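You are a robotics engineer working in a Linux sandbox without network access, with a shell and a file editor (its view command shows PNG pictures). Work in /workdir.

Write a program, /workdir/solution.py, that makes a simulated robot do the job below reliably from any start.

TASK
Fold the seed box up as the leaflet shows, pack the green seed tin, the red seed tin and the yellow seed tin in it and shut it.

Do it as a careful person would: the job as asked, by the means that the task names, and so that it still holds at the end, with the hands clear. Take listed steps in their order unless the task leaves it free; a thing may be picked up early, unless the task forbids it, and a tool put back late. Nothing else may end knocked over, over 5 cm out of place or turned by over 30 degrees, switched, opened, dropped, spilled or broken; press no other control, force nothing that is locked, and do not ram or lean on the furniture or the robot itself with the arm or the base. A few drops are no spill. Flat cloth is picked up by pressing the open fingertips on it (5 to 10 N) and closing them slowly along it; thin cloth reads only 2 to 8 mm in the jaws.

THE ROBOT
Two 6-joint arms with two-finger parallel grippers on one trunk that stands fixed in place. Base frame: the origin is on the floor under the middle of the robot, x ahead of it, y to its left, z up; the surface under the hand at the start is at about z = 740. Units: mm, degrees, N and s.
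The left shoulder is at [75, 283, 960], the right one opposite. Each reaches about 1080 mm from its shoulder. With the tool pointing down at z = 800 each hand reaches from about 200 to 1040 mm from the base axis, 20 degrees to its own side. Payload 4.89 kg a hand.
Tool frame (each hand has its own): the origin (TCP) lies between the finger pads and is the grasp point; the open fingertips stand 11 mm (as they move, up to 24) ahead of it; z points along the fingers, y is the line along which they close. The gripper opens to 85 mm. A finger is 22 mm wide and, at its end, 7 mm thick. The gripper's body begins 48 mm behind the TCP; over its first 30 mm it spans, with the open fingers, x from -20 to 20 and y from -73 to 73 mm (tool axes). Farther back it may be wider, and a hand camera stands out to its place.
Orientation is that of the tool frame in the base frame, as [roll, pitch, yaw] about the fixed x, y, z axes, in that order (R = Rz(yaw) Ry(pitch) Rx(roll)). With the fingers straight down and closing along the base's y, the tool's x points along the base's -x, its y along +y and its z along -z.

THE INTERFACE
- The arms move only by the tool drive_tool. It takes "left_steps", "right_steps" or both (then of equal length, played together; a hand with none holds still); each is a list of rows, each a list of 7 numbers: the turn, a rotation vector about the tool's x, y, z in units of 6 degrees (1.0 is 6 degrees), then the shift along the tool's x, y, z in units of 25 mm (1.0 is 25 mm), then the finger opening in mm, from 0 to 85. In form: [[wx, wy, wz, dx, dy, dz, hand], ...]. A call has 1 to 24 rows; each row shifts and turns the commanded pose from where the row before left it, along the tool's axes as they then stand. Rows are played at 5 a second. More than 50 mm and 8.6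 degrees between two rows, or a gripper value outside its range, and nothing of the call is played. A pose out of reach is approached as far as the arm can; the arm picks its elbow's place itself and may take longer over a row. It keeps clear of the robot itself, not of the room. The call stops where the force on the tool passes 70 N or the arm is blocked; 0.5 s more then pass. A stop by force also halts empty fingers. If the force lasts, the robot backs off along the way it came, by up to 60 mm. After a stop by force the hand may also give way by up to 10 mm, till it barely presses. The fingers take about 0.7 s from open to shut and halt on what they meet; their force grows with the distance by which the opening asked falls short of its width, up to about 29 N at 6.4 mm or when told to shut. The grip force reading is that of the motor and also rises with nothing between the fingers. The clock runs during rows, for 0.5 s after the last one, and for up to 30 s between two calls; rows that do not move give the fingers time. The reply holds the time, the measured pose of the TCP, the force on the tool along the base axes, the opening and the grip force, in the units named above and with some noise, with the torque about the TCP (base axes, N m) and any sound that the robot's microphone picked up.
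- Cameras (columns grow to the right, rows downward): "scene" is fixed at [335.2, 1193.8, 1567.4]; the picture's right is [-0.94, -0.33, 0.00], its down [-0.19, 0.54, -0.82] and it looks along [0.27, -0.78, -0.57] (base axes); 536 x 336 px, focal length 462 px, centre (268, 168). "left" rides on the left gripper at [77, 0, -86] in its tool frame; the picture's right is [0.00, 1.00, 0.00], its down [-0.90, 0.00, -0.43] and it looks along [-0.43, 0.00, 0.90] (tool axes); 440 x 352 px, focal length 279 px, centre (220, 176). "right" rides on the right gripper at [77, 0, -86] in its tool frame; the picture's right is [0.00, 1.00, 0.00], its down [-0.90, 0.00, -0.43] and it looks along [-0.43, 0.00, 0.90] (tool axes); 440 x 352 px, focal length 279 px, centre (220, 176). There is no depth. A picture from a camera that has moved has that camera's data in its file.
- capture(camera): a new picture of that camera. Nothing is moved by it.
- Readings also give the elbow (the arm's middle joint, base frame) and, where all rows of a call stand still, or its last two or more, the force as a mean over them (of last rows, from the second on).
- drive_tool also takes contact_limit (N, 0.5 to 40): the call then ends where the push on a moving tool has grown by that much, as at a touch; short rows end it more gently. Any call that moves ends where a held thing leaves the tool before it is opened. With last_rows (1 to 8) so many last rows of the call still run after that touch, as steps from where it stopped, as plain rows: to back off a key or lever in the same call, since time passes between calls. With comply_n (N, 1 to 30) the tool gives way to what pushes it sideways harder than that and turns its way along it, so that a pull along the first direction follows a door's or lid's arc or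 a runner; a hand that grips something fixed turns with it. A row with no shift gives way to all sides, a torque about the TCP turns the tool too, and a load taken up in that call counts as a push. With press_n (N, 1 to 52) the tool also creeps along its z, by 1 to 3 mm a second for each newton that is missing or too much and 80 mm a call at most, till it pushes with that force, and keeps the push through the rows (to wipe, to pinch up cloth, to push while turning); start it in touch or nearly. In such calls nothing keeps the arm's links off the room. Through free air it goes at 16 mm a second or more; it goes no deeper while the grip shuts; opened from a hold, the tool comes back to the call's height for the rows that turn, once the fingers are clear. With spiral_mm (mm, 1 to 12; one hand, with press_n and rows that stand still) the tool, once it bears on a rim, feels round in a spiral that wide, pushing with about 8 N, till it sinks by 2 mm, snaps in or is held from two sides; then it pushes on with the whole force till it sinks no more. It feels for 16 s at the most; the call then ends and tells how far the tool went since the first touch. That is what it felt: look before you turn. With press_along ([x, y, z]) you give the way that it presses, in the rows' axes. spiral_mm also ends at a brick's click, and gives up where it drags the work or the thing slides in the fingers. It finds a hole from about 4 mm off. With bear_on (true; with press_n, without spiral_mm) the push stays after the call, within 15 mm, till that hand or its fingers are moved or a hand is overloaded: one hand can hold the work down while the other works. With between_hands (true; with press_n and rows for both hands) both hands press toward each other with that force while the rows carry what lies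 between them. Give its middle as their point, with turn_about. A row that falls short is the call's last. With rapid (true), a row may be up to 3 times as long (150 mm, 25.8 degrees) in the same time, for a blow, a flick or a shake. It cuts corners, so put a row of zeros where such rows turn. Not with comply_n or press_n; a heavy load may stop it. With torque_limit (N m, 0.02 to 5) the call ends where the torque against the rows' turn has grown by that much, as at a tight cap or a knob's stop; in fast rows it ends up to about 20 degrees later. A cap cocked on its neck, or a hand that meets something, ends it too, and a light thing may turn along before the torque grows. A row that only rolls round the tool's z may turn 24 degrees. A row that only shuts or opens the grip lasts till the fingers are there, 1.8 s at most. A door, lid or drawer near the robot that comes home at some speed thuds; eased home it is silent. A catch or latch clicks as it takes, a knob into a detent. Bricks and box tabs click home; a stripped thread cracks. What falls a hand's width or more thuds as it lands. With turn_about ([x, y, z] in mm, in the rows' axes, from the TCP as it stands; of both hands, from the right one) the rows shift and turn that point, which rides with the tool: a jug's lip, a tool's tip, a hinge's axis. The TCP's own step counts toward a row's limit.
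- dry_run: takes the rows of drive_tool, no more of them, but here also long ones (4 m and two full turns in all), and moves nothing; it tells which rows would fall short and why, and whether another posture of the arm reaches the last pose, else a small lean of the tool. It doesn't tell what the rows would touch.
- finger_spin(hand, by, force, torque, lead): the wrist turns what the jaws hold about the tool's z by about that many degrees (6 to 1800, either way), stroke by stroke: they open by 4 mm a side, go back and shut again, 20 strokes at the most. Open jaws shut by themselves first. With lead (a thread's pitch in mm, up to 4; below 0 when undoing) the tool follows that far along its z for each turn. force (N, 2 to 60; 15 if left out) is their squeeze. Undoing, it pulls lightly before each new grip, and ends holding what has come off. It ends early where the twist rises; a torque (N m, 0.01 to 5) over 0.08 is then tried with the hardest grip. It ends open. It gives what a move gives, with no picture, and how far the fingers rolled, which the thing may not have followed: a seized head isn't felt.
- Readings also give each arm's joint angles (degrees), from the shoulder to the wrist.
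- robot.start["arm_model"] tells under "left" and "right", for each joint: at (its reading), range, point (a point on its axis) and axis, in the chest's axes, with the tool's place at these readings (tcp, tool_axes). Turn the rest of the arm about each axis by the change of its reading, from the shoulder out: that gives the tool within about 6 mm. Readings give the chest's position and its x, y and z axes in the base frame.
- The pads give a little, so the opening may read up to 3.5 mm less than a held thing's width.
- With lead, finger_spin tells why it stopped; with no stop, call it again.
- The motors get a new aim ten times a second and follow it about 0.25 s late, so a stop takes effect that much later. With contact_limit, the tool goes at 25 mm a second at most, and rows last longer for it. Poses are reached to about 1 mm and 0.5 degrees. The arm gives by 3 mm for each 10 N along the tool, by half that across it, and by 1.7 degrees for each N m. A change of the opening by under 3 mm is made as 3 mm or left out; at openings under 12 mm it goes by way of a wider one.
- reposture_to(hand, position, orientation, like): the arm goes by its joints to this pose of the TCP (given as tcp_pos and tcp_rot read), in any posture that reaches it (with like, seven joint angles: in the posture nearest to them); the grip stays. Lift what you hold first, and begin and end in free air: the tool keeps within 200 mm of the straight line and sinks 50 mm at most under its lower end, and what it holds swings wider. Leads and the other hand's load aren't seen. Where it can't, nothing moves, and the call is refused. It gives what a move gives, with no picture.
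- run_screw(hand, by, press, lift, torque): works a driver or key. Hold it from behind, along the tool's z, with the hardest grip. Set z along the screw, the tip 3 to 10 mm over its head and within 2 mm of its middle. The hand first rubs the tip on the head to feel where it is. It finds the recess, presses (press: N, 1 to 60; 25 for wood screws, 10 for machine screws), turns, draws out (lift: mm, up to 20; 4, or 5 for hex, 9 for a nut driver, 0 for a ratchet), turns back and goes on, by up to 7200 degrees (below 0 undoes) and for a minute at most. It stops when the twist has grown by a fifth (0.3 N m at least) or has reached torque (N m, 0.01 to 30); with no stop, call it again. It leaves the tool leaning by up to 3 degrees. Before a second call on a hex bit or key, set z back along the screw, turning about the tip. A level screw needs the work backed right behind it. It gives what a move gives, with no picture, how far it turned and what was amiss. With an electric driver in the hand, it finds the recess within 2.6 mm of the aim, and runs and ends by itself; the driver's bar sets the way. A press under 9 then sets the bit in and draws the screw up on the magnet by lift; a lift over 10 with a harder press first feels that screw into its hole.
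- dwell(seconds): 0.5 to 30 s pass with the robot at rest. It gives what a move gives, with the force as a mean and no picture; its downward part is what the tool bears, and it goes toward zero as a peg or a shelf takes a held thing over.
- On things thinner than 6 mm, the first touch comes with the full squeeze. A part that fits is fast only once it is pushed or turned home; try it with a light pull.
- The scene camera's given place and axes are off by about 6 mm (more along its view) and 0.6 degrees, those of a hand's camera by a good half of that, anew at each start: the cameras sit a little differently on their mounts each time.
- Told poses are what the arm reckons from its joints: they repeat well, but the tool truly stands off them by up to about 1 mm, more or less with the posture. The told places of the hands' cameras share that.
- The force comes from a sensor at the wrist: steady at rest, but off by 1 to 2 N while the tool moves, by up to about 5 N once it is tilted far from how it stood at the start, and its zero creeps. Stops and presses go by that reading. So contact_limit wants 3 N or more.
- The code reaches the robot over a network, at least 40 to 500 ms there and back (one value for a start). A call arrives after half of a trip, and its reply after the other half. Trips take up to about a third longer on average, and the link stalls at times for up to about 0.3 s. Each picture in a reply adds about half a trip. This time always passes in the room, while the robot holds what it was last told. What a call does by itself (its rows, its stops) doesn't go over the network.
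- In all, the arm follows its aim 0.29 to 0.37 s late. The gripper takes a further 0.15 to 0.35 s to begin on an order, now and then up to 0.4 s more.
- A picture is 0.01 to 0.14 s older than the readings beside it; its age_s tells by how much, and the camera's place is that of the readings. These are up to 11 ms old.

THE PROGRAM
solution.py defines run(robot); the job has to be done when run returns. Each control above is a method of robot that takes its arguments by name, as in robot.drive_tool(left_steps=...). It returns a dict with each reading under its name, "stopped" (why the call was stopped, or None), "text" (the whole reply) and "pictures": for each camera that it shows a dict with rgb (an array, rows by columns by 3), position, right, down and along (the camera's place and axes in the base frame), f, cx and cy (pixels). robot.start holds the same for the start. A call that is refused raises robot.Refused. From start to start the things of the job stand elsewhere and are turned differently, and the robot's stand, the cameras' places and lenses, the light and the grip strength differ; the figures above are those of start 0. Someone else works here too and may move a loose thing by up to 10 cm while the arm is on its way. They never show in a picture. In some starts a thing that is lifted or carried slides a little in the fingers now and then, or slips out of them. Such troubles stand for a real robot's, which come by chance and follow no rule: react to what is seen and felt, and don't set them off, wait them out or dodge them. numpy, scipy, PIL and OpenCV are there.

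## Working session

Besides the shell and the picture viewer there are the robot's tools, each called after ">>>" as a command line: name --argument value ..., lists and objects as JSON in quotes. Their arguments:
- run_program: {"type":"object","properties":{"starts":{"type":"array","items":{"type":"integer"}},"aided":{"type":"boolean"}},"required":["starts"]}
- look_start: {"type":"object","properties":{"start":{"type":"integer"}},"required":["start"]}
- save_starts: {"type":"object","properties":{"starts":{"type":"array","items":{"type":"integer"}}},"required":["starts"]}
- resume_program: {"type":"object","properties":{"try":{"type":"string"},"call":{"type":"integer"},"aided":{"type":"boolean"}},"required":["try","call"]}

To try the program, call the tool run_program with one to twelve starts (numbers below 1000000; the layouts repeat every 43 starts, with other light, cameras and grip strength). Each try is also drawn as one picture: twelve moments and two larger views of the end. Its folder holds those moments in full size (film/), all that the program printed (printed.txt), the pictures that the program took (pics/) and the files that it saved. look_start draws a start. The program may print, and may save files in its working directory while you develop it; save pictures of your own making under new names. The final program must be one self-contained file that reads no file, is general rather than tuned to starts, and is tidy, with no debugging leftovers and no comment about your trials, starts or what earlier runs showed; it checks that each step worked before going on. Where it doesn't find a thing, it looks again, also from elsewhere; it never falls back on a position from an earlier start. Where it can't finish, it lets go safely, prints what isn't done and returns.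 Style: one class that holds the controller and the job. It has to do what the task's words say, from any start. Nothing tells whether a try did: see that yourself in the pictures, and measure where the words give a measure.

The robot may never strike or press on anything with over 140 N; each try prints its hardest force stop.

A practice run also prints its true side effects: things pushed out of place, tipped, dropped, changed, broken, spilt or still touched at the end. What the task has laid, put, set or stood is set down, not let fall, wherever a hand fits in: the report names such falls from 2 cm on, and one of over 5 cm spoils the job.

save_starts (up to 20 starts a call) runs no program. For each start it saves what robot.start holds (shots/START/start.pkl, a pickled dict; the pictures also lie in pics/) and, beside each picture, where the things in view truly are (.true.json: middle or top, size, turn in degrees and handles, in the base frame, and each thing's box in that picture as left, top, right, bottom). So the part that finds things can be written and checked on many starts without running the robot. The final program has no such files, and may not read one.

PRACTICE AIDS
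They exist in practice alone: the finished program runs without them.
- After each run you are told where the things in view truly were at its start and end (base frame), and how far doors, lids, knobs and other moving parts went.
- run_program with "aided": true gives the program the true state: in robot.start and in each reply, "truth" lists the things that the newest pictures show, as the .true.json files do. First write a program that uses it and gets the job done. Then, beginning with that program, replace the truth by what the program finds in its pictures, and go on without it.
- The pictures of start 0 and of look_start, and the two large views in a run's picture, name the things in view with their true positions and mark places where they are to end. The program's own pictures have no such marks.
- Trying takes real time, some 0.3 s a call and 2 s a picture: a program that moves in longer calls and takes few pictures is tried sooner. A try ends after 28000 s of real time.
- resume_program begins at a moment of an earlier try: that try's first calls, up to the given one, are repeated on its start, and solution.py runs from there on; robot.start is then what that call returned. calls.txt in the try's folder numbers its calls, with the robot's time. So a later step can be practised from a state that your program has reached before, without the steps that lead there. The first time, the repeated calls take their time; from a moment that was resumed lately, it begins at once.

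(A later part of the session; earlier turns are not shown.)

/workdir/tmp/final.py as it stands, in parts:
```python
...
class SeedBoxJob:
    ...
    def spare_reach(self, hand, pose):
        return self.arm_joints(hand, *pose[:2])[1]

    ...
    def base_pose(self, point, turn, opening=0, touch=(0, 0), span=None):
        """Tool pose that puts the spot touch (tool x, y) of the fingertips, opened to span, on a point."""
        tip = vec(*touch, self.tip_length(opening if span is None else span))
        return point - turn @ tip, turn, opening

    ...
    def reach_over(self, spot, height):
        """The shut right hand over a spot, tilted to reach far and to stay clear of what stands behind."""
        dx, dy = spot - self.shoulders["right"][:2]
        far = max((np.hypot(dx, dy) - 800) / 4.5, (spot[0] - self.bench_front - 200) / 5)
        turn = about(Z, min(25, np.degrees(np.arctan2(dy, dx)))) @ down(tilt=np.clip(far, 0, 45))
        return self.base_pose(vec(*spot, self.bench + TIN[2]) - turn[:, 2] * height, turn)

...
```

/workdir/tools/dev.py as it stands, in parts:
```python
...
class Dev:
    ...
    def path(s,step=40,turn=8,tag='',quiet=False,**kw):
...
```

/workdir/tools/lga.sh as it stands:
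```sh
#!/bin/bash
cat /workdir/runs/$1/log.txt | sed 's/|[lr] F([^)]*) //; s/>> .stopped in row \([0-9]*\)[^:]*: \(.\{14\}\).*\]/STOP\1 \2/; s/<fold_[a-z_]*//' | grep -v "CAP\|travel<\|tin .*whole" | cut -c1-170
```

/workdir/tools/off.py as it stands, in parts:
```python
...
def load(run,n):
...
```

```bash
cd /workdir; tools/lga.sh 053_start50 | sed -n '/^## .* shut_lid/,$p' | head -90; echo -----; tools/lga.sh 053_start44 | sed -n '/^## .* shut_lid/,$p'
```

```text
## 288 shut_lid real 1140s
290 663 land<lower_lid conta=6 |r3 (0.3,-82.4,60.9) w0.0 
291 665 press<bear_down press=20 |r6 (-1.1,-82.9,54.3) w0.0 e(-1.0,-0.3,-5.5) F(-1.5,-0.2,21.7) 
293 669 lower_lid<shut_lid |l7 (-0.2,219,38.1) w0.0 BW=40 L=0
294 674 lower_lid<shut_lid |l19 (-0.5,56.4,114) w0.0 F(2.2,3.0,3.1) BW=91 L=29 BOX(656.0,190.3,0.1)
295 676 lower_lid<shut_lid |l6 (-0.5,79.7,82.4) w79.9 e(-0.5,1.7,-0.7) F(1.6,1.3,3.7) 
296 678 lower_lid<shut_lid |l5 (-0.2,65.0,68.2) w79.9 e(-0.2,1.8,-0.6) L=56
297 680 release<lower_lid |r4 (-0.5,-82.3,68.4) w0.0 F(-2.2,-3.8,-2.4) LF=41
298 681 lower_lid<shut_lid |r3 (-0.2,-156,96.6) w0.0 
299 683 lower_lid<shut_lid |l4 (0.7,60.0,55.9) w79.6 e(0.6,1.7,-1.4) L=71
300 686 tuck_flap<shut_lid |r10 (0.6,-92.9,89.2) w0.0 BW=89 L=74 LF=54
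301 688 tuck_flap<shut_lid |r6 (0.8,-75.6,83.7) w0.0 F(-1.8,-9.0,-0.2) BW=86 L=77 LBE=90 LF=91 RBE=91 BOX(656.7,193.4,0.3)
302 690 tuck_flap<shut_lid |l8 (0.4,61.2,53.4) w79.9 e(0.4,4.6,3.6) |r8 (0.7,-78.4,73.8) w0.0 e(0.6,0.8,13.9) F(-1.3,-4.1,0.0) STOP4 the held  ['st L=80 LF=89
303 692 tuck_flap<shut_lid |l5 (0.6,59.8,54.1) w82.1 e(0.6,2.8,3.6) F(0.3,9.6,6.7) |r5 (1.2,-81.4,63.3) w0.0 e(1.1,-2.3,3.3) F(-1.7,-9.5,5.8) 
304 695 tuck_flap<shut_lid |l6 (1.0,58.1,53.8) w82.8 e(1.0,1.7,9.2) F(-3.8,6.5,20.5) |r6 (-0.2,-83.6,60.0) w0.0 BW=88 L=78 LF=91
305 696 tuck_flap<shut_lid |r2 (-0.3,-121,76.5) w0.0 
306 698 tuck_flap<shut_lid |l4 (1.8,58.3,53.1) w86.0 e(1.7,1.5,13.4) F(-3.9,4.0,30.7) BW=86 L=80 LF=89
308 702 shut_lid<shut conta=12 |r10 (2.7,-67.7,89.7) w0.0 e(2.7,-10.6,35.5) F(-2.2,-9.4,1.5) STOP3 the forc ['sto IW=89 WT=90 BOX(660.4,199.1,0.4)
309 704 shut_lid<shut |l6 (2.9,96.9,142) w85.1 e(2.8,10.2,12.2)  BOX(660.4,200.9,0.3)
      likeliest 1 [87, 82, 90]
      fit (658,201,0.3) m124 s0.77 err(-2.0,-1.2,-0.0) BW=82 L=84 F=58 NW=92 NBE=101 FW=96 FBE=98
   == shut_lid() -> False
## 313 shut_lid real 1240s
316 718 land<lower_lid conta=6 |r3 (-0.4,-82.9,61.7) w0.0 F(-2.6,-3.1,0.1)  BOX(660.2,203.3,0.4)
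317 720 press<bear_down press=20 |r6 (-0.8,-83.8,54.4) w0.0 e(-0.6,-1.3,-5.4) F(-1.0,-0.5,19.7) 
319 725 lower_lid<shut_lid |l7 (0.6,219,38.5) w0.0 
320 729 lower_lid<shut_lid |l19 (-0.2,56.5,115) w0.0 
321 731 lower_lid<shut_lid |l6 (0.1,78.5,82.7) w79.2 
322 734 lower_lid<shut_lid |l5 (0.1,64.0,68.3) w79.6 F(2.2,3.5,2.2) 
323 736 release<lower_lid |r4 (0.1,-82.8,69.3) w0.0 F(-2.6,-4.7,-0.5) L=76 BOX(660.4,203.1,0.8)
324 737 lower_lid<shut_lid |r3 (-0.0,-155,96.0) w0.0 BW=84 L=65 LF=52 BOX(660.2,200.4,0.6)
325 739 lower_lid<shut_lid |l4 (0.0,58.5,56.3) w79.2 BW=86 L=76
326 742 tuck_flap<shut_lid |r10 (-0.2,-91.5,88.8) w0.0 
327 744 tuck_flap<shut_lid |r6 (0.7,-76.2,83.6) w0.0 e(0.6,-1.8,0.4) F(-1.9,-10.3,1.2) LF=92 BOX(660.9,204.1,0.6)
328 746 tuck_flap<shut_lid |l8 (0.4,61.0,54.5) w79.6 e(0.4,4.5,4.8) F(0.6,3.2,0.4) |r8 (1.1,-79.5,76.2) w0.0 e(1.0,-0.3,16.3) F(-2.3,-6.2,0.3) STOP4 the held  ['st L=80 L
329 748 tuck_flap<shut_lid |l6 (0.4,60.0,54.3) w82.1 e(0.4,2.9,3.8) F(-1.7,9.6,8.9) |r6 (1.7,-81.5,66.6) w0.0 e(1.6,-2.5,6.6) F(-1.5,-12.7,11.7) 
330 750 tuck_flap<shut_lid |l6 (0.7,59.1,54.5) w84.8 e(0.7,2.3,9.2) F(-3.0,8.2,21.0) |r6 (0.7,-84.1,62.7) w0.0 e(0.7,-0.6,2.7) F(-0.1,-5.8,3.7) 
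331 751 tuck_flap<shut_lid |r2 (-0.2,-120,76.0) w0.0 STOP2 the held  ['st BW=90 L=85 LF=50 BOX(661.0,201.5,0.6)
332 752 tuck_flap<shut_lid |r1 (0.3,-120,76.8) w0.0 
333 754 tuck_flap<shut_lid |l4 (-0.0,55.7,40.5) w80.5 e(-0.0,-0.4,2.9) F(-0.6,0.2,7.8) L=86 LF=37
335 758 shut_lid<shut conta=12 |r9 (0.1,-55.5,58.2) w0.0 e(0.1,0.9,3.5) F(-3.8,-0.5,7.5) L=89 LF=9
336 761 shut_lid<shut |l6 (-0.3,87.3,130) w85.1 LF=4
      likeliest 3 [62, 40, 52]
      fit (659,200,0.6) m157 s0.99 err(-2.0,-1.6,-0.2) BW=50 L=47 F=52 NW=92 NBE=101 FW=96 FBE=98
   == shut_lid() -> False
## 340 shut_lid real 1344s
343 774 land<lower_lid conta=6 |r3 (-0.1,-82.2,62.0) w0.0 
344 776 press<bear_down press=20 |r6 (-1.0,-83.2,54.0) w0.0 e(-0.8,-0.7,-5.8) F(-1.5,0.4,20.4) 
346 781 lower_lid<shut_lid |l7 (0.7,218,39.2) w0.0 BW=50
347 786 lower_lid<shut_lid |l19 (2.9,63.2,120) w0.0 e(2.6,8.1,5.1) F(1.7,19.1,12.4) BW=63 L=60 LBE=94 BOX(661.6,196.0,0.4)
348 788 lower_lid<shut_lid |l6 (1.8,82.1,88.5) w81.5 e(1.7,3.7,4.9) F(-0.3,8.3,15.6) BW=65 LBE=100 LLW=87 RBE=102 RLW=93
349 790 lower_lid<shut_lid |l5 (2.9,78.2,88.7) w81.2 e(2.7,17.2,17.1) F(0.1,4.0,3.7) STOP4 the held  ['st BW=66 L=58 LBE=106 RBE=108
350 792 lower_lid<shut_lid |l6 (2.1,67.6,76.8) w83.2 e(2.0,3.6,6.9) F(4.3,4.1,8.7) BW=77 L=56 LBE=118 LLW=86
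351 793 release<lower_lid |r4 (0.2,-82.2,66.8) w0.0 e(-0.2,0.3,-2.3) F(-2.1,-3.1,-2.3) BW=84 L=63 LBE=96 LF=19 LLW=87 RBE=98
352 795 lower_lid<shut_lid |r3 (0.2,-155,97.6) w0.0 LBE=94 RBE=96
353 798 lower_lid<shut_lid |l4 (0.9,57.7,57.9) w79.2 BW=86 L=75 LBE=91 RBE=92
354 800 tuck_flap<shut_lid |r10 (0.4,-94.7,85.4) w0.0 e(0.4,-2.1,-3.0) F(-0.9,-9.2,-4.2) L=71 LBE=89 LF=68 RBE=89 BOX(662.1,200.2,0.6)
355 802 tuck_flap<shut_lid |r6 (0.4,-76.1,79.1) w0.0 e(0.4,-1.7,-4.0) F(-1.7,-8.2,-5.4) LF=100
356 805 tuck_flap<shut_lid |l8 (0.8,58.2,53.3) w81.5 e(0.7,1.3,3.0) F(0.2,5.4,7.5) |r8 (0.5,-80.9,57.8) w0.0 e(0.4,-1.6,-2.0) F(-2.6,-4.9,-2.4) L=80
357 807 tuck_flap<shut_lid |l6 (0.8,57.0,46.8) w81.2 e(0.7,0.5,2.9) F(0.8,4.1,7.2) |r6 (0.2,-84.1,58.7) w0.0 F(-1.7,-3.1,-1.3) L=85 LF=91
358 808 tuck_flap<shut_lid |r2 (-0.1,-120,75.4) w0.0 STOP2 the held  ['st L=87 BOX(662.0,198.4,0.6)
359 809 tuck_flap<shut_lid |r1 (0.2,-121,76.5) w0.0 
360 811 tuck_flap<shut_lid |l4 (0.4,55.8,38.5) w79.6 L=91 LF=88
362 815 shut_lid<shut conta=12 |r9 (0.4,-55.5,54.9) w0.0 
363 818 shut_lid<shut |l6 (-0.8,87.8,130) w85.1 
      fit (660,196,0.7) m210 s1.00 err(-1.8,-1.6,0.0) BW=84 L=94 F=88 NW=92 NBE=101 FW=96 FBE=98
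   == shut_lid() -> True
-----
## 265 shut_lid real 1048s
268 594 land<lower_lid conta=6 |r3 (-0.3,-82.4,61.0) w0.0 
269 596 press<bear_down press=20 |r6 (-1.0,-83.8,54.2) w0.0 e(-0.9,-1.2,-5.6) F(2.0,0.9,19.6) 
271 600 lower_lid<shut_lid |l7 (0.4,218,39.4) w0.0 F(-3.5,-1.9,-0.6) BW=41 L=0
272 605 lower_lid<shut_lid |l19 (0.1,55.9,116) w0.0 F(-3.3,0.4,-0.4) BW=91 L=29 BOX(606.3,230.0,-1.7)
273 607 lower_lid<shut_lid |l6 (-0.3,78.5,84.3) w80.0 F(-3.4,-1.1,0.7)  BOX(606.2,231.0,-1.9)
274 608 lower_lid<shut_lid |l5 (0.5,64.0,69.4) w80.0 L=56
275 610 release<lower_lid |r4 (-0.1,-83.0,68.8) w0.0 LF=41
276 612 lower_lid<shut_lid |r3 (-0.3,-155,97.0) w0.0 
277 613 lower_lid<shut_lid |l4 (0.4,58.8,58.2) w80.0 L=70 BOX(606.4,229.3,-1.6)
278 616 tuck_flap<shut_lid |r10 (0.2,-92.9,88.5) w0.0 BW=88 L=74 LF=60 BOX(606.4,230.3,-1.7)
279 618 tuck_flap<shut_lid |r6 (0.2,-75.7,83.0) w0.0 F(-0.4,-8.5,0.3) BW=86 L=75 LBE=90 LF=101 RBE=90
280 620 tuck_flap<shut_lid |l8 (1.1,61.4,56.3) w80.0 e(1.2,4.8,6.4) |r8 (0.3,-78.4,74.2) w0.0 e(0.4,0.7,14.3) F(0.3,-5.7,0.9) STOP4 the held  ['st L=78 LF=96 BOX(606.8,23
281 622 tuck_flap<shut_lid |l6 (1.1,59.2,52.3) w80.7 e(1.1,2.1,2.4) F(-0.7,6.7,3.2) |r6 (-0.2,-80.0,60.3) w0.0 F(0.2,-6.5,0.6) L=82 LF=103
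282 624 tuck_flap<shut_lid |l6 (1.0,57.5,49.1) w81.7 e(0.9,0.9,5.0) F(-0.7,6.0,9.5) |r6 (-0.7,-84.0,58.7) w0.0 F(0.3,-4.5,-2.2) BW=89 LF=94
283 625 tuck_flap<shut_lid |r2 (-0.4,-120,76.2) w0.0 STOP2 the held  ['st BW=87 L=87 LF=91 BOX(605.8,227.9,-1.7)
284 626 tuck_flap<shut_lid |r1 (-0.4,-120,76.3) w0.0 
285 628 tuck_flap<shut_lid |l4 (-0.0,55.3,39.2) w79.6 e(-0.1,-0.8,2.0) L=91 LF=88
287 632 shut_lid<shut conta=12 |r9 (-0.6,-56.7,55.6) w0.0 
288 634 shut_lid<shut |l6 (-0.4,86.6,130) w85.1 
      fit (605,225,-1.4) m142 s1.00 err(-0.5,-2.6,0.2) BW=84 L=94 F=88 NW=93 NBE=101 FW=95 FBE=99
   == shut_lid() -> True
```

```bash
cd /workdir; for d in runs/0[345]*_start*; do r=$(basename $d); if grep -q "tuck_flap" $d/log.txt 2>/dev/null; then echo "== $r"; tools/lga.sh $r | grep -A7 "lower_lid<shut_lid |l4" | grep "|l4 .*w[78]\|tuck_flap" | head -7 | cut -c1-175 | sed 's/tuck_flap<shut_lid//; s/lower_lid<shut_lid//' | head -6; grep "== shut_lid" $d/log.txt | tr '\n' ' '; echo; fi; done 2>&1 | tail -130
```

```text
297 633  |l6 (0.6,57.8,48.3) w80.9 e(0.6,1.3,4.5) F(-1.7,8.1,11.9) |r6 (-0.2,-83.2,58.3) w0.0 F(0.1,-5.3,-2.4) BW=88 LF=93
   == shut_lid() -> True 
== 036_start9
277 629  |l4 (-0.0,58.8,58.0) w79.9 L=70
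278 632  |r10 (-0.2,-92.2,88.5) w0.0 BW=88 L=73 LF=59 BOX(715.7,147.9,0.3)
279 634  |r6 (0.3,-76.1,82.8) w0.0 e(0.3,-1.8,-0.4) F(1.4,-7.5,1.8) BW=86 L=75 LBE=91 LF=97 RBE=91
280 636  |l8 (0.5,60.9,55.4) w79.9 e(0.4,4.4,5.6) |r8 (0.2,-79.4,73.8) w0.0 e(0.2,-0.2,13.9) STOP4 the held  ['st L=78 LF=91 RBE=89 BOX(716.0,149.0,0.0)
281 638  |l6 (0.8,59.7,52.7) w80.4 e(0.7,2.7,2.9) F(-0.6,7.7,4.2) |r6 (0.3,-80.1,61.0) w0.0 F(1.5,-6.2,2.1) L=82 LF=97
282 641  |l6 (1.0,58.2,48.4) w80.9 e(0.9,1.8,4.6) F(-0.6,5.8,8.6) |r6 (0.1,-82.9,59.7) w0.0 BW=88 LF=93
   == shut_lid() -> True 
== 039_start14
288 675  |l4 (1.2,58.1,57.1) w80.1 L=71
289 678  |r10 (-1.0,-92.4,87.3) w0.0 BW=89 L=73 LF=62
290 681  |r6 (-0.1,-76.4,82.8) w0.0 e(-0.2,-2.1,-0.4) F(1.6,-8.5,2.8) BW=86 L=76 LBE=90 LF=98 RBE=90 BOX(709.7,148.4,0.3)
291 683  |l8 (1.9,60.5,54.7) w80.1 e(1.9,3.9,4.8) |r8 (0.1,-79.9,73.1) w0.0 e(-0.0,-0.7,13.2) F(1.4,-4.3,2.2) STOP4 the held  ['st L=79 LF=91
292 685  |l5 (0.7,59.2,51.8) w81.1 e(0.6,2.1,1.8) F(0.5,6.8,3.8) |r5 (0.3,-80.3,60.4) w0.0 F(1.8,-6.5,2.8) L=82 LF=99
293 687  |l6 (0.8,57.5,47.4) w81.1 e(0.8,1.1,3.6) F(-0.5,6.3,9.2) |r6 (0.1,-83.4,59.5) w0.0 BW=88 L=84 LF=92
   == shut_lid() -> True 
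== 039_start16
279 579  |l4 (1.3,57.8,57.1) w79.2 L=70 BOX(708.0,145.4,1.5)
280 582  |r10 (-0.2,-92.4,88.6) w0.0 BW=88 L=74 LF=54 BOX(707.5,148.3,1.5)
281 583  |r6 (0.5,-76.7,84.3) w0.0 e(0.4,-2.3,1.1) F(-1.0,-7.3,-1.4) BW=86 LBE=91 LF=95 RBE=91 BOX(708.0,149.6,1.7)
282 585  |l8 (1.3,60.5,55.2) w79.6 e(1.2,4.0,5.5) |r8 (1.3,-79.8,75.7) w0.0 e(1.2,-0.6,15.8) STOP4 the held  ['st L=79 LF=88 RBE=89
283 587  |l6 (0.9,59.3,52.1) w80.4 e(0.8,2.3,2.3) F(1.0,8.2,3.0) |r6 (0.8,-80.8,60.2) w0.0 e(0.7,-1.6,0.3) F(-1.8,-7.9,-1.0) L=83 LF=94
284 589  |l6 (1.0,57.3,47.7) w80.8 e(0.8,0.9,4.0) F(1.1,5.7,8.0) |r6 (0.0,-83.3,58.9) w0.0 F(-0.6,-1.5,-4.0) LF=92
   == shut_lid() -> True 
== 039_start5
329 847  |l4 (0.8,59.2,57.3) w79.6 L=70 BOX(758.9,82.0,1.1)
330 850  |r10 (0.3,-92.8,89.7) w0.0 L=72 LF=60
331 852  |r6 (0.4,-76.4,84.1) w0.0 e(0.4,-2.1,0.9) F(0.7,-7.0,1.2) BW=86 L=76 LBE=91 LF=93 RBE=92 BOX(759.4,84.8,0.9)
332 854  |l8 (1.0,61.4,55.3) w79.6 e(1.0,5.1,5.6) F(-1.1,3.2,-0.4) |r8 (0.9,-78.9,77.3) w0.0 e(0.8,0.3,17.4) F(0.4,-3.2,1.5) STOP4 the held  ['st L=78 L
333 857  |l6 (1.3,59.5,53.0) w81.2 e(1.2,2.4,2.9) F(-1.6,8.7,4.4) |r6 (0.7,-80.8,60.5) w0.0 e(0.6,-1.6,0.6) F(1.6,-8.2,2.4) L=83 LF=92
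334 860  |l6 (1.1,57.5,47.9) w80.8 e(1.1,1.1,4.2) F(-0.5,5.6,7.7) |r6 (-0.1,-82.7,58.6) w0.0  BOX(759.0,83.7,0.6)
   == shut_lid() -> True 
== 045_start53
351 767  |l4 (0.5,59.0,57.4) w79.6 L=71
352 770  |r10 (0.5,-93.2,88.2) w0.0 BW=89 L=74 LF=55
353 772  |r6 (0.2,-75.9,83.1) w0.0 e(0.1,-1.6,-0.1) F(-0.4,-9.2,1.3) BW=86 L=76 LBE=91 LF=96 RBE=91 BOX(606.0,234.2,-2.5)
354 774  |l8 (1.2,61.3,55.9) w80.1 e(1.4,4.8,6.0) F(0.0,3.2,-1.4) |r8 (0.3,-79.1,75.0) w0.0 e(0.3,0.0,15.1) F(-0.2,-3.2,1.7) STOP4 the held  ['st L=79 L
355 776  |l6 (0.6,59.4,52.4) w81.3 e(0.7,2.3,2.3) F(2.7,8.4,3.5) |r6 (0.7,-80.1,59.8) w0.0 F(-2.3,-7.8,2.5) L=83 LF=99
356 778  |l6 (1.0,57.9,47.0) w81.3 e(1.0,1.3,3.1) F(1.0,6.3,8.2) |r6 (-0.2,-83.4,59.1) w0.0 L=85 LF=91
   == shut_lid() -> True 
== 045_start56
319 654  |l4 (0.6,59.6,56.6) w79.2 L=71 BOX(659.8,193.9,-1.2)
320 656  |r10 (-0.1,-91.3,88.8) w0.0 BW=88 L=75 LF=52 BOX(659.4,195.2,-1.3)
321 658  |r6 (1.4,-76.0,83.8) w0.0 e(1.3,-1.8,0.6) F(-0.4,-10.2,2.4) BW=86 L=77 LBE=90 LF=91 RBE=91 BOX(660.4,197.9,-0.9)
322 661  |l8 (2.1,60.4,50.7) w80.4 e(2.1,3.2,0.9) F(-0.3,7.7,4.3) |r8 (1.4,-80.5,60.6) w0.0 F(1.7,-7.8,3.1) L=84
323 662  |l6 (1.8,58.0,43.8) w79.6 e(1.9,1.7,0.5) F(0.0,3.6,5.3) |r6 (-0.3,-82.5,59.7) w0.0 L=88 BOX(659.9,196.1,-1.2)
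324 664  |r2 (0.6,-119,76.5) w0.0 
   == shut_lid() -> True 
== 045_start58
279 613  |l4 (0.2,59.8,57.4) w79.7 L=70
280 616  |r10 (-0.0,-92.6,89.7) w0.0 F(-1.0,-3.1,2.3) BW=88 L=74 LF=56 BOX(608.3,242.5,-1.0)
281 618  |r6 (0.7,-76.4,83.8) w0.0 e(0.7,-2.1,0.6) F(-1.3,-8.2,2.0) BW=86 L=76 LBE=92 LF=92 RBE=92 BOX(608.7,244.6,-1.0)
282 620  |l8 (1.0,59.9,50.4) w79.9 e(1.0,2.9,0.7) F(0.8,3.7,1.3) |r8 (0.6,-80.7,61.0) w0.0 e(0.7,-1.6,1.0) F(-1.6,-7.2,3.4) L=83 LBE=89 RBE=89
283 622  |l6 (0.6,57.7,43.7) w79.9 F(-0.9,-0.5,3.4) |r6 (0.4,-83.4,60.9) w0.0 L=88 LF=90 BOX(608.3,243.5,-1.0)
284 624  |r2 (-0.2,-121,76.8) w0.0 
   == shut_lid() -> True 
== 045_start60
313 678  |l4 (1.6,59.0,58.6) w79.2 e(1.6,0.7,1.4) L=69
314 681  |r10 (0.3,-92.6,88.4) w0.0 LF=69
315 683  |r6 (0.2,-75.9,83.3) w0.0 e(0.2,-1.5,0.1) F(0.2,-6.8,-1.1) BW=86 L=74 LBE=92 LF=104 RBE=93
316 685  |l8 (1.8,58.4,51.3) w80.0 e(1.7,1.5,1.6) F(-2.0,3.4,3.0) |r8 (0.2,-80.3,59.6) w0.0 F(1.4,-5.7,-1.6) L=82 LBE=89 RBE=89
317 687  |l6 (1.9,57.4,47.3) w80.7 e(1.9,1.0,3.6) F(-1.4,2.8,8.3) |r6 (-0.3,-83.6,58.8) w0.0 F(0.3,-4.2,-3.8) L=85 LF=91
318 688  |r2 (-0.2,-120,75.5) w0.0 STOP2 the held  ['st L=87
   == shut_lid() -> True 
== 045_start61
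401 824  |l4 (0.8,58.6,57.0) w79.2 L=71 BOX(761.1,85.5,-1.3)
402 826  |r10 (-0.1,-92.3,88.7) w0.0 LF=64
403 828  |r6 (0.5,-76.5,83.2) w0.0 e(0.6,-2.3,0.0) F(-0.5,-6.2,-0.6) BW=86 L=76 LBE=90 LF=95 RBE=91 BOX(761.9,87.7,-1.3)
404 831  |l8 (0.8,59.2,49.5) w79.6 e(0.8,2.3,-0.0) F(1.5,5.6,4.7) |r8 (0.9,-80.7,59.7) w0.0 e(1.0,-1.6,-0.2) F(-0.4,-5.4,-0.7) L=83
405 833  |l6 (0.8,56.6,43.3) w79.6 F(2.0,3.9,5.4) |r6 (0.2,-83.1,60.1) w0.0 BW=88 L=88 LF=91
406 834  |r2 (0.6,-120,76.1) w0.0  BOX(761.9,86.4,-1.3)
   == shut_lid() -> True 
== 045_start62
279 587  |l4 (-0.5,58.9,59.3) w80.1 e(-0.5,0.6,1.8) F(1.2,0.7,4.5) L=69 BOX(657.7,189.9,-1.6)
280 590  |r10 (0.5,-92.4,88.6) w0.0 BW=88 L=73 LF=59 BOX(657.6,192.3,-1.6)
281 592  |r6 (0.6,-76.0,83.2) w0.0 e(0.5,-1.7,0.0) F(-1.7,-4.2,-1.0) BW=86 L=75 LBE=92 LF=97 RBE=93
282 594  |l8 (-0.5,60.8,55.7) w79.6 e(-0.4,4.3,6.0) |r8 (0.6,-79.6,71.8) w0.0 e(0.5,-0.5,11.9) F(-3.1,-1.5,-0.3) STOP5 the held  ['st L=79 LBE=90 LF=92 
283 596  |l5 (1.1,58.9,51.8) w80.4 e(1.0,1.9,2.0) F(1.0,7.4,6.4) |r5 (0.2,-79.7,59.8) w0.0 F(-2.6,-4.3,-0.5) L=82 LF=102
284 598  |l6 (0.6,57.9,47.7) w81.3 e(0.6,1.4,3.8) F(0.7,6.2,12.0) |r6 (-0.7,-82.9,59.1) w0.0 L=85 LF=92
   == shut_lid() -> True 
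== 046_start62
474 851  |l4 (0.8,60.1,58.6) w80.1 e(0.8,1.8,1.1) F(1.0,-0.3,4.5) L=69
475 854  |r10 (0.7,-92.0,88.4) w0.0 L=73 LF=57 BOX(654.0,175.4,-1.2)
476 856  |r6 (0.7,-75.2,83.4) w0.0 F(-1.0,-4.0,-0.8) BW=86 L=75 LBE=94 LF=97 RBE=95
477 858  |l8 (0.8,61.4,54.9) w80.1 e(0.9,4.8,5.0) F(1.0,2.5,3.3) |r8 (1.0,-79.6,70.5) w0.0 e(0.9,-0.4,10.6) STOP5 the held  ['st L=79 LBE=91 LF=90 RBE=9
478 860  |l5 (0.4,59.4,51.7) w81.3 e(0.4,2.3,1.6) F(0.6,7.1,6.7) |r5 (0.1,-80.0,60.3) w0.0 F(-2.0,-3.4,-0.1) L=82 LF=98
479 862  |l6 (0.5,57.4,46.9) w80.8 e(0.5,0.9,3.2) F(0.0,4.7,10.3) |r6 (-0.4,-83.5,59.0) w0.0 L=85 LF=92 BOX(653.9,173.4,-1.3)
   == shut_lid() -> True 
== 047_start62
463 868  |l4 (0.9,58.2,59.4) w79.6 e(0.9,-0.0,2.0) F(0.3,0.4,4.7) L=69 BOX(652.7,176.5,-1.4)
464 871  |r10 (0.1,-92.7,89.2) w0.0 BW=88 L=73 LF=61 BOX(652.8,178.2,-1.2)
465 873  |r6 (0.5,-75.8,84.0) w0.0 e(0.6,-1.6,0.8) F(-1.1,-4.6,0.3) BW=86 L=74 LBE=92 LF=99 RBE=92
466 874  |l8 (1.1,60.9,57.5) w80.1 e(1.1,4.4,7.6) |r8 (0.3,-79.3,75.1) w0.0 e(0.4,-0.2,15.1) STOP4 the held  ['st L=78 LBE=90 LF=93 RBE=90 BOX(653.0,179
467 876  |l6 (0.6,58.6,51.8) w81.3 e(0.6,1.5,1.7) F(0.7,6.7,5.5) |r6 (0.7,-80.1,59.8) w0.0 F(-3.1,-4.0,-0.1) L=82 LF=101
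468 878  |l6 (0.5,57.6,48.0) w81.3 e(0.5,1.1,4.1) F(-1.4,6.1,11.9) |r6 (0.2,-83.3,59.3) w0.0 F(-1.6,0.0,-3.2) L=84 LF=92
   == shut_lid() -> True 
== 053_start44
277 613  |l4 (0.4,58.8,58.2) w80.0 L=70 BOX(606.4,229.3,-1.6)
278 616  |r10 (0.2,-92.9,88.5) w0.0 BW=88 L=74 LF=60 BOX(606.4,230.3,-1.7)
279 618  |r6 (0.2,-75.7,83.0) w0.0 F(-0.4,-8.5,0.3) BW=86 L=75 LBE=90 LF=101 RBE=90
280 620  |l8 (1.1,61.4,56.3) w80.0 e(1.2,4.8,6.4) |r8 (0.3,-78.4,74.2) w0.0 e(0.4,0.7,14.3) F(0.3,-5.7,0.9) STOP4 the held  ['st L=78 LF=96 BOX(606.8,23
281 622  |l6 (1.1,59.2,52.3) w80.7 e(1.1,2.1,2.4) F(-0.7,6.7,3.2) |r6 (-0.2,-80.0,60.3) w0.0 F(0.2,-6.5,0.6) L=82 LF=103
282 624  |l6 (1.0,57.5,49.1) w81.7 e(0.9,0.9,5.0) F(-0.7,6.0,9.5) |r6 (-0.7,-84.0,58.7) w0.0 F(0.3,-4.5,-2.2) BW=89 LF=94
   == shut_lid() -> True 
== 053_start46
301 666  |l4 (0.1,58.8,58.2) w80.1 L=70 BOX(611.7,230.5,0.3)
302 669  |r10 (-0.3,-91.7,88.7) w0.0 F(1.4,-3.2,0.9) BW=88 L=74 LF=56 BOX(611.4,232.4,0.3)
303 671  |r6 (0.6,-75.2,83.4) w0.0 F(1.5,-10.9,0.8) BW=86 LBE=91 LF=96 RBE=91 BOX(611.7,233.8,0.3)
304 672  |l8 (0.2,60.7,56.2) w80.1 e(0.1,4.1,6.3) |r8 (0.6,-78.0,75.3) w0.0 e(0.5,1.1,15.4) F(0.8,-5.6,0.5) STOP4 the held  ['st L=78 LF=91
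305 674  |l6 (0.9,59.2,51.8) w81.2 e(0.9,2.2,1.7) F(-0.3,6.6,4.0) |r6 (0.4,-80.3,59.9) w0.0 F(0.6,-8.4,1.3) L=83 LF=95
306 676  |l6 (0.6,56.9,46.3) w81.2 e(0.6,0.5,2.4) F(0.0,3.7,7.4) |r6 (-0.3,-83.0,59.9) w0.0 F(0.9,-3.9,-1.6) L=86 LF=91 BOX(611.6,232.2,0.3)
   == shut_lid() -> True 
== 053_start48
302 647  |l4 (1.0,57.9,58.6) w79.5 L=69 BOX(756.1,82.8,0.6)
303 650  |r10 (-0.7,-92.0,88.7) w0.0 BW=88 L=73 LF=62 BOX(756.0,84.9,0.7)
304 652  |r6 (0.1,-76.4,83.3) w0.0 e(0.1,-2.1,0.1) F(1.4,-6.8,0.4) BW=86 LBE=92 LF=100 RBE=92 BOX(757.0,85.3,0.7)
305 654  |l8 (1.0,60.5,54.5) w80.1 e(1.0,3.8,4.7) |r8 (0.4,-80.3,69.0) w0.0 e(0.5,-1.2,9.1) F(0.5,-3.3,0.3) STOP6 the held  ['st L=80 LBE=89 LF=91 RBE=8
306 656  |l4 (0.8,59.2,52.7) w80.9 e(0.7,2.2,2.7) F(0.2,6.5,4.7) |r4 (0.5,-80.1,60.3) w0.0 F(1.6,-5.0,0.7) L=82 LF=98
307 658  |l6 (0.8,57.5,48.6) w80.9 e(0.7,1.0,4.8) F(-2.0,5.8,9.7) |r6 (-0.1,-83.2,58.7) w0.0 BW=88 LF=93
   == shut_lid() -> True 
== 053_start50
299 683  |l4 (0.7,60.0,55.9) w79.6 e(0.6,1.7,-1.4) L=71
300 686  |r10 (0.6,-92.9,89.2) w0.0 BW=89 L=74 LF=54
301 688  |r6 (0.8,-75.6,83.7) w0.0 F(-1.8,-9.0,-0.2) BW=86 L=77 LBE=90 LF=91 RBE=91 BOX(656.7,193.4,0.3)
302 690  |l8 (0.4,61.2,53.4) w79.9 e(0.4,4.6,3.6) |r8 (0.7,-78.4,73.8) w0.0 e(0.6,0.8,13.9) F(-1.3,-4.1,0.0) STOP4 the held  ['st L=80 LF=89
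303 692  |l5 (0.6,59.8,54.1) w82.1 e(0.6,2.8,3.6) F(0.3,9.6,6.7) |r5 (1.2,-81.4,63.3) w0.0 e(1.1,-2.3,3.3) F(-1.7,-9.5,5.8) 
304 695  |l6 (1.0,58.1,53.8) w82.8 e(1.0,1.7,9.2) F(-3.8,6.5,20.5) |r6 (-0.2,-83.6,60.0) w0.0 BW=88 L=78 LF=91
   == shut_lid() -> False    == shut_lid() -> False    == shut_lid() -> True 
```

```bash
cd /workdir; for s in 43 45 49; do echo == $s; tools/lga.sh 053_start$s | sed -n '/^## .* pack /,$p' | grep -v "fit (" | head -34; done; cat bak/src_036/d_job.py | sed -n '/def reach_over/,/def clear_tins/p'
```

```text
== 43
## 253 pack real 1149s
254 597 release<travel |r5 (30.4,28.6,15.7) w0.0 e(-0.7,-0.1,-3.2) 
## 256 pack_next real 1156s
261 609 take_tin<pack_next conta=6 |r4 (13.8,-308,11.3) w78.0 
262 611 take_tin<pack_next |r3 (13.7,-308,5.0) w54.1 
263 615 carry_tin<pack_next |r12 (0.4,47.8,79.7) w54.1 
264 619 set_down<carry_tin conta=6 |r15 (0.7,48.3,8.1) w54.1 e(0.7,0.2,1.8) 
265 620 carry_tin<pack_next |r3 (0.4,48.2,8.6) w63.6 
266 622 carry_tin<pack_next |r3 (0.6,48.1,95.5) w63.6 
   == pack_next() -> False
## 268 pack_next real 1189s
272 633 take_tin<pack_next conta=6 |r4 (158,-317,12.0) w78.4 
273 636 take_tin<pack_next |r3 (158,-317,5.3) w54.1 
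274 639 carry_tin<pack_next |r13 (36.9,-27.3,79.2) w54.1 
275 643 set_down<carry_tin conta=6 |r15 (36.9,-26.9,8.6) w54.1 e(-1.1,0.2,1.8) STOP15 the for ['stop 
276 645 carry_tin<pack_next |r3 (36.9,-26.9,10.8) w63.6 
277 647 carry_tin<pack_next |r3 (37.0,-27.0,95.0) w63.6 
   == pack_next() -> False
## 279 pack_next real 1222s
283 659 land<slide_tin conta=6 |r4 (311,-299,25.3) w0.0 e(0.3,0.1,2.6) 
284 661 press<bear_down press=8 |r6 (311,-299,25.4) w0.0 e(0.5,0.1,4.4) F(-1.3,1.2,8.0) 
285 663 press<slide_tin press=8 |r6 (347,-286,25.4) w0.0 e(-1.3,-0.4,4.1) F(-3.9,-2.3,7.9) 
286 664 release<travel |r3 (350,-285,37.7) w0.0 e(-0.7,-0.3,-2.1) 
   == pack_next() -> False
## 288 pack_next real 1246s
290 675 let_go<pack |l3 (0.4,370,269) w10.0 
291 676 let_go<pack |l2 (-0.4,405,330) w10.0 
292 677 let_go<pack |r3 (285,-302,214) w85.2 
293 678 let_go<pack |r2 (284,-307,225) w85.2 e(-2.6,22.0,-52.7) >> None ['right hand out of reach, approached as far as the arm can: row 1 (row 1: joint 3 at its end (1 i
294 680 let_go<pack |r3 (284,-307,225) w85.2 
295 681 let_go<pack |r2 (283,-307,236) w85.2 e(-1.8,-0.2,-58.7) >> None ['right hand out of reach, approached as far as the arm can: row 1 (row 1: joint 3 at its end (1 i
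## 295 pack_next real 1258s
298 686 let_go<pack |l3 (-0.3,370,270) w10.0 
299 687 let_go<pack |l2 (0.7,405,330) w10.0 
== 45
## 255 pack real 1031s
256 556 release<travel |r5 (30.6,29.8,17.3) w0.0 e(-0.8,-0.7,-1.7) 
## 258 pack_next real 1038s
263 566 take_tin<pack_next conta=6 |r4 (-47.7,-293,11.9) w78.0 
264 568 take_tin<pack_next |r3 (-47.5,-293,5.4) w54.1 
265 571 carry_tin<pack_next |r12 (-1.4,48.1,80.3) w54.1 
266 575 set_down<carry_tin conta=6 |r15 (-1.5,47.6,8.7) w54.1 e(-1.5,-0.3,3.0) STOP15 the for ['stop 
267 577 carry_tin<pack_next |r3 (-1.5,47.6,10.9) w63.7 
268 578 carry_tin<pack_next |r3 (-1.1,48.3,94.9) w63.7 
   == pack_next() -> False
## 270 pack_next real 1072s
275 589 take_tin<pack_next conta=6 |r4 (108,-346,11.9) w78.4 
276 591 take_tin<pack_next |r3 (108,-346,5.4) w54.1 
277 595 carry_tin<pack_next |r12 (37.3,-27.5,79.9) w54.1 
278 598 set_down<carry_tin conta=6 |r15 (36.8,-27.4,13.0) w54.1 e(-1.2,-0.5,6.9) STOP15 the for ['stop 
279 600 carry_tin<pack_next |r3 (36.8,-27.4,15.2) w63.7 
280 601 carry_tin<pack_next |r2 (37.3,-27.4,95.1) w63.7 
   == pack_next() -> False
## 282 pack_next real 1106s
286 612 land<slide_tin conta=6 |r4 (298,-218,25.5) w0.0 e(-0.2,-0.6,2.9) F(-1.6,-0.1,7.7) 
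287 614 press<bear_down press=8 |r6 (298,-218,25.4) w0.0 e(0.2,-0.4,4.7) F(-1.4,0.2,8.2) 
288 616 press<slide_tin press=8 |r6 (278,-251,25.8) w0.0 e(0.5,0.7,4.6) F(-0.1,2.5,7.4) 
289 617 release<travel |r3 (279,-251,41.2) w0.0 
   == pack_next() -> False
## 291 pack_next real 1129s
293 625 let_go<pack |l3 (0.6,370,270) w9.9 
294 626 let_go<pack |l2 (0.3,405,331) w9.9 
295 628 let_go<pack |r3 (147,-157,216) w85.1 
296 628 let_go<pack |r2 (146,-161,227) w85.1 e(-6.7,13.0,-57.3) >> None ['right hand out of reach, approached as far as the arm can: row 1 (row 1: joint 3 at its end (1 i
297 630 let_go<pack |r3 (147,-160,227) w85.1 
298 631 let_go<pack |r2 (144,-161,237) w85.1 e(-2.0,-0.3,-59.3) >> None ['right hand out of reach, approached as far as the arm can: row 1 (row 1: joint 3 at its end (1 i
## 298 pack_next real 1139s
301 635 let_go<pack |l3 (0.1,370,270) w9.9 
302 636 let_go<pack |l2 (0.3,405,330) w9.9 
== 49
## 240 pack real 1071s
241 553 release<travel |r5 (31.5,31.2,16.2) w0.0 e(-0.1,0.1,-1.7) 
## 243 pack_next real 1076s
248 565 take_tin<pack_next conta=6 |r4 (-8.9,-470,11.9) w77.9 
249 568 take_tin<pack_next |r3 (-9.0,-470,5.5) w54.0 
250 573 carry_tin<pack_next |r22 (-0.5,48.4,78.1) w54.0 e(-0.5,0.5,-1.9) 
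251 577 set_down<carry_tin conta=6 |r15 (-0.5,48.6,9.0) w54.0 
252 579 carry_tin<pack_next |r3 (-0.7,48.4,9.0) w62.8 
253 580 carry_tin<pack_next |r3 (-0.6,48.6,94.8) w62.8 
   == pack_next() -> False
## 255 pack_next real 1114s
259 590 take_tin<pack_next conta=6 |r4 (162,-420,11.4) w78.3 
260 592 take_tin<pack_next |r3 (162,-420,5.1) w54.0 
261 596 carry_tin<pack_next |r15 (35.9,-27.0,80.6) w54.0 e(-2.1,-0.1,0.6) 
262 600 set_down<carry_tin conta=6 |r15 (36.0,-26.9,8.0) w54.0 e(-2.0,0.0,2.6) F(-0.3,0.4,3.1) 
263 602 carry_tin<pack_next |r3 (36.0,-26.9,10.0) w62.8 e(-2.0,0.0,2.6) 
264 604 carry_tin<pack_next |r3 (36.2,-27.1,92.5) w62.8 e(-1.8,-0.2,0.1) 
   == pack_next() -> False
## 266 pack_next real 1151s
270 616 land<slide_tin conta=6 |r4 (294,-478,25.0) w0.0 e(-0.1,0.3,2.2) F(-1.4,-1.3,6.8) 
271 618 press<bear_down press=8 |r6 (294,-478,25.1) w0.0 e(0.3,0.4,4.2) F(-1.8,-1.5,9.1) 
272 620 press<slide_tin press=8 |r6 (333,-475,25.0) w0.0 e(-0.3,-0.0,4.5) F(-3.2,-2.2,7.9) 
273 622 release<travel |r3 (337,-475,41.2) w0.0 e(0.4,0.1,1.8) 
   == pack_next() -> False
## 275 pack_next real 1177s
   == pack_next() -> False
## 277 pack_next real 1183s
281 642 land<slide_tin conta=6 |r11 (337,-475,25.4) w0.0 e(0.5,0.5,2.9) F(-1.5,-2.1,4.6) STOP11 the for ['stop 
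282 644 press<bear_down press=8 |r6 (337,-475,25.5) w0.0 e(0.1,0.1,2.0) F(-1.5,-1.8,7.5) 
283 646 press<slide_tin press=8 |r6 (377,-474,25.7) w0.0 e(0.1,-0.3,3.9) F(-2.8,-2.3,6.8) 
284 647 release<travel |r3 (379,-474,41.8) w0.0 F(-1.5,-2.0,3.9) 
   == pack_next() -> False
## 286 pack_next real 1209s
   == pack_next() -> False
    def reach_over(self, spot, height):
        """The shut right hand over a spot, tilted to reach far and to stay clear of what stands behind."""
        dx, dy = spot - self.shoulders["right"][:2]
        far = max((np.hypot(dx, dy) - 800) / 4.5, (spot[0] - self.bench_front - 200) / 5)
        turn = about(Z, min(25, np.degrees(np.arctan2(dy, dx)))) @ down(tilt=np.clip(far, 0, 45))
        return self.base_pose(vec(*spot, self.bench + TIN[2]) - turn[:, 2] * height, turn)

    def search_tin(self, colour):
        """Looks over the bench for a tin that is not where it was."""
        for x, y in ((70, self.box[1] - 90), (60, -180), (130, -60), (30, -300), (160, -260)):
            self.travel("right", self.base_pose(vec(self.bench_front + x, y, self.bench + 290), down(tilt=10), 85))
            tin = self.find_tin(self.snap("right"), colour)
            if tin:
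                self.tins[colour] = tin
                return
        raise self.Failed(f"the {colour} tin was not found")

    def look_at_tin(self, colour, viewpoint):
        """Looks at a tin from close by. Returns it if it lies about where it was thought to."""
        known = self.tins[colour]
        self.travel("right", (*viewpoint[:2], 85))
        view = self.snap("right")
        self.note_tins(view)
        tin = self.find_tin(view, colour)
        if tin is None:
            self.search_tin(colour)
            return None
        self.tins[colour] = tin
        return tin if np.linalg.norm(tin.at - known.at) < (40 if tin.whole else 12) else None

    def slide_tin(self, colour, keep_off=(), to_grasp=False):
        """Slides a tin under a fingertip to a better spot, which also lays it flat if it leans on something."""
        tin = self.look_at_tin(colour, self.reach_over(self.tins[colour].at, 90))
        if tin is None:
            return
        spot = self.free_spot(tin, keep_off, to_grasp)[0]
        self.travel("right", self.reach_over(tin.at, 60 if colour in self.unsettled else 30), height=0)
        if self.land("right", self.reach_over(tin.at, 5), 8, leeway=60):
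            self.press("right", [self.shifted("right", vec(*(spot - tin.at), 0))] * 3, 8, -Z, step=12)
            tin.at = spot
            if self.fingertip("right")[2] < TIN[2] + 2 * CARD:
                self.unsettled.discard(colour)
        self.look_at_tin(colour, self.reach_over(tin.at, 90))

    def clear_tins(self):
```

```bash
cd /workdir; cat tools/mock.py | head -60; ls shots | tr '\n' ' '
```

```text
"""kinematic mock: catches python errors, reach and hand-hand gaps"""
import sys, pickle, json, inspect, collections
sys.path.insert(0,'/workdir/tools')
import numpy as np
from types import SimpleNamespace as NS
from scipy.spatial.transform import Rotation as Rot
import model
G={}; exec(compile(open('/workdir/tmp/final.py').read(),'solution.py','exec'),G)
Job=G['SeedBoxJob']
lay=json.load(open('/workdir/tmp/lay.json'))
class Robot:
    class Refused(Exception): pass
    def __init__(s,n):
        s.start=pickle.load(open(f'/workdir/shots/{n}/start.pkl','rb'))
        s.P={h:[np.array(s.start[h+'_tcp_pos']),Rot.from_euler('xyz',s.start[h+'_tcp_rot'],degrees=True).as_matrix(),85.] for h in('left','right')}
        s.sunk={}; s.t=0; s.worst=collections.OrderedDict(); s.calls=0; s.time=collections.Counter()
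    def where(s):
        return [x.function for x in inspect.stack(0) if x.filename=='solution.py' and x.function not in('call','drive','go','travel','press','<genexpr>','repeat','release','run','bear_down','land')]
    def reply(s,F={}):
        r=dict(clock=s.t,stopped=None,text='')
        for h,(p,R,g) in s.P.items():
            r[h+'_tcp_pos']=p.tolist(); r[h+'_tcp_rot']=Rot.from_matrix(R).as_euler('xyz',degrees=True).tolist(); r[h+'_grip_width']=g; r[h+'_contact_force']=F.get(h,np.zeros(3)).tolist()
        return r
    def dwell(s,seconds): s.t+=seconds; return s.reply()
    def drive_tool(s,**k):
        hs=[h for h in s.P if h+'_steps' in k]; n=len(k[hs[0]+'_steps']); assert 1<=n<=24
        for h in hs:
            if 'press_n' not in k: s.P[h][0]=s.P[h][0]+s.sunk.pop(h,0)
        W=s.where(); w=W[0]; s.calls+=1; dt=0.9
        for i in range(n):
            for h in hs:
                row=np.array(k[h+'_steps'][i]); p,R,g=s.P[h]
                assert np.linalg.norm(row[:3])*6<=8.6 and np.linalg.norm(row[3:6])*25<=50 and 0<=row[6]<=85,(w,row)
                g=row[6]
                if g==0: g={'fold_back_ear':9.3,'roll_inner_wall':9.3,'lift_lid':3,'take_tin':54,'carry_tin':54,'set_down':54}.get(w,0)
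                s.P[h]=[p+R@row[3:6]*25,R@Rot.from_rotvec(np.radians(row[:3]*6)).as_matrix(),g]
            dt+=max(0.2,np.linalg.norm(row[3:6]) if 'contact_limit' in k else 0)
            c=model.check(s.P['left'],s.P['right']); key='<'.join(W[:2])
            o=s.worst.setdefault(key,dict(gap=999,ml=999,mr=999,low=999,jl=0,jr=0))
            for q in('gap','ml','mr','low'): o[q]=min(o[q],c[q])
            for q in('jl','jr'): o[q]=max(o[q],c[q],key=abs)
        s.t+=dt; s.time[W[-1]]+=dt
        F={hs[0]:-k['press_n']*(s.P[hs[0]][1]@k['press_along'])} if 'press_n' in k else {}
        r=s.reply(F)
        if F:
            d=-F[hs[0]]/k['press_n']; s.sunk[hs[0]]=d*k['press_n']*(0.28+0.25*abs(d[2]))
        return r
def go(n,verbose):
    L=lay[str(n)]; r=Robot(n)
    class M(Job):
        pics=0
        def snap(s,h): s.pics+=1; return NS(hand=h)
        def find_bench(s,v): s.bench_front,s.bench_end=L['front'],L['end']; return True
        def search_box(s,*a): return np.array(L['box'])
        def locate(s,*a,**k): return True
        def agreement(s,*a): return 0
        def ear_angle(s,v,n): assert len(G['PANELS'][n][3])==5; return 98
        def bench_border(s,*a): return None
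        def seat_tabs(s): Job.seat_tabs(s); return True
        def fit_box(s,views,box,*a,**k): return NS(box=box,folds=s.folds,mounts=s.mounts,traces=[],share=1,good=True,matched=99)
0 1 10 11 12 13 14 15 16 17 18 19 2 3 4 5 6 7 8 9 
```

```bash
cd /workdir; cat > tmp/rch.py <<'EOT'
import sys,pickle,json
sys.path.insert(0,'tools')
import numpy as np
from types import SimpleNamespace as NS
G={}; exec(open('tmp/final.py').read(),G)
lay=json.load(open('tmp/lay.json'))
vec,down,Z=G['vec'],G['down'],G['Z']
print(lay['0'].keys(), lay['0'])
for n in range(20):
    L=lay[str(n)]; j=G['SeedBoxJob'](NS(start=pickle.load(open(f'shots/{n}/start.pkl','rb')))); j.bench_front=L['front']
    out=[]
    for t in (L['tins'].values() if isinstance(L['tins'],dict) else L['tins']):
        at=np.array(t[:2],float) if not isinstance(t,dict) else np.array(t['at'][:2])
        for push in (0,100):
            a=at+push*G['unit'](at-j.shoulders['right'][:2])
            tcp,turn,_=j.reach_over(a,5)
            ov=j.base_pose(vec(a[0],a[1]-22,j.bench+200),down(25,-90))
            sp=[j.spare_reach('right',p) for p in (j.reach_over(a,90),(tcp,turn),(tcp+61*Z,turn),(tcp+85*Z,turn),ov)]
            if min(sp)<15 and push==0 or min(sp[:4])<10: out.append(f"({a[0]:.0f},{a[1]:.0f}){'+' if push else ''} "+'/'.join(f'{x:.0f}' for x in sp))
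    print(n,L['front'],' | '.join(out))
EOT
python3 tmp/rch.py
```

```text
dict_keys(['front', 'end', 'box', 'things']) {'front': 550, 'end': -398, 'box': [777.0, 216.0, -2.582177686945013], 'things': [['seed tin', 653.0, -119.0, -137.0, [84.0, 54.0, 19.0]], ['seed tin', 802.0, -133.0, 127.0, [84.0, 54.0, 19.0]], ['seed tin', 955.0, -119.0, -72.0, [84.0, 54.0, 19.0]]]}Traceback (most recent call last):
  File "/workdir/tmp/rch.py", line 12, in <module>
    for t in (L['tins'].values() if isinstance(L['tins'],dict) else L['tins']):
                                               ~^^^^^^^^
KeyError: 'tins'
```

```bash
cd /workdir; sed -i "s/for t in (L\['tins'\].*/for t in [x[1:3] for x in L['things'] if x[0]=='seed tin']:/; /^print(lay/d" tmp/rch.py; python3 tmp/rch.py
```

```text
0 550 (955,-119) 196/136/139/138/-13
1 502 
2 600 (1012,-67) 137/72/76/76/-77 | (1106,-32)+ 35/-29/-26/-25/-175
3 506 
4 594 
5 648 (956,-222) 154/120/118/115/-3
6 498 
7 550 
8 500 (961,-141) 210/145/149/149/-15
9 602 (936,-186) 169/134/131/129/14
10 500 (945,-106) 214/149/153/153/-6
11 600 
12 548 
13 548 
14 600 (967,-128) 158/110/110/108/-23
15 496 (911,-42) 216/153/157/157/13
16 600 (956,-66) 157/106/107/105/-24
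17 456 
18 648 (1017,-206) 155/97/100/99/-63 | (1115,-184)+ 70/6/9/10/-160
19 548 
```

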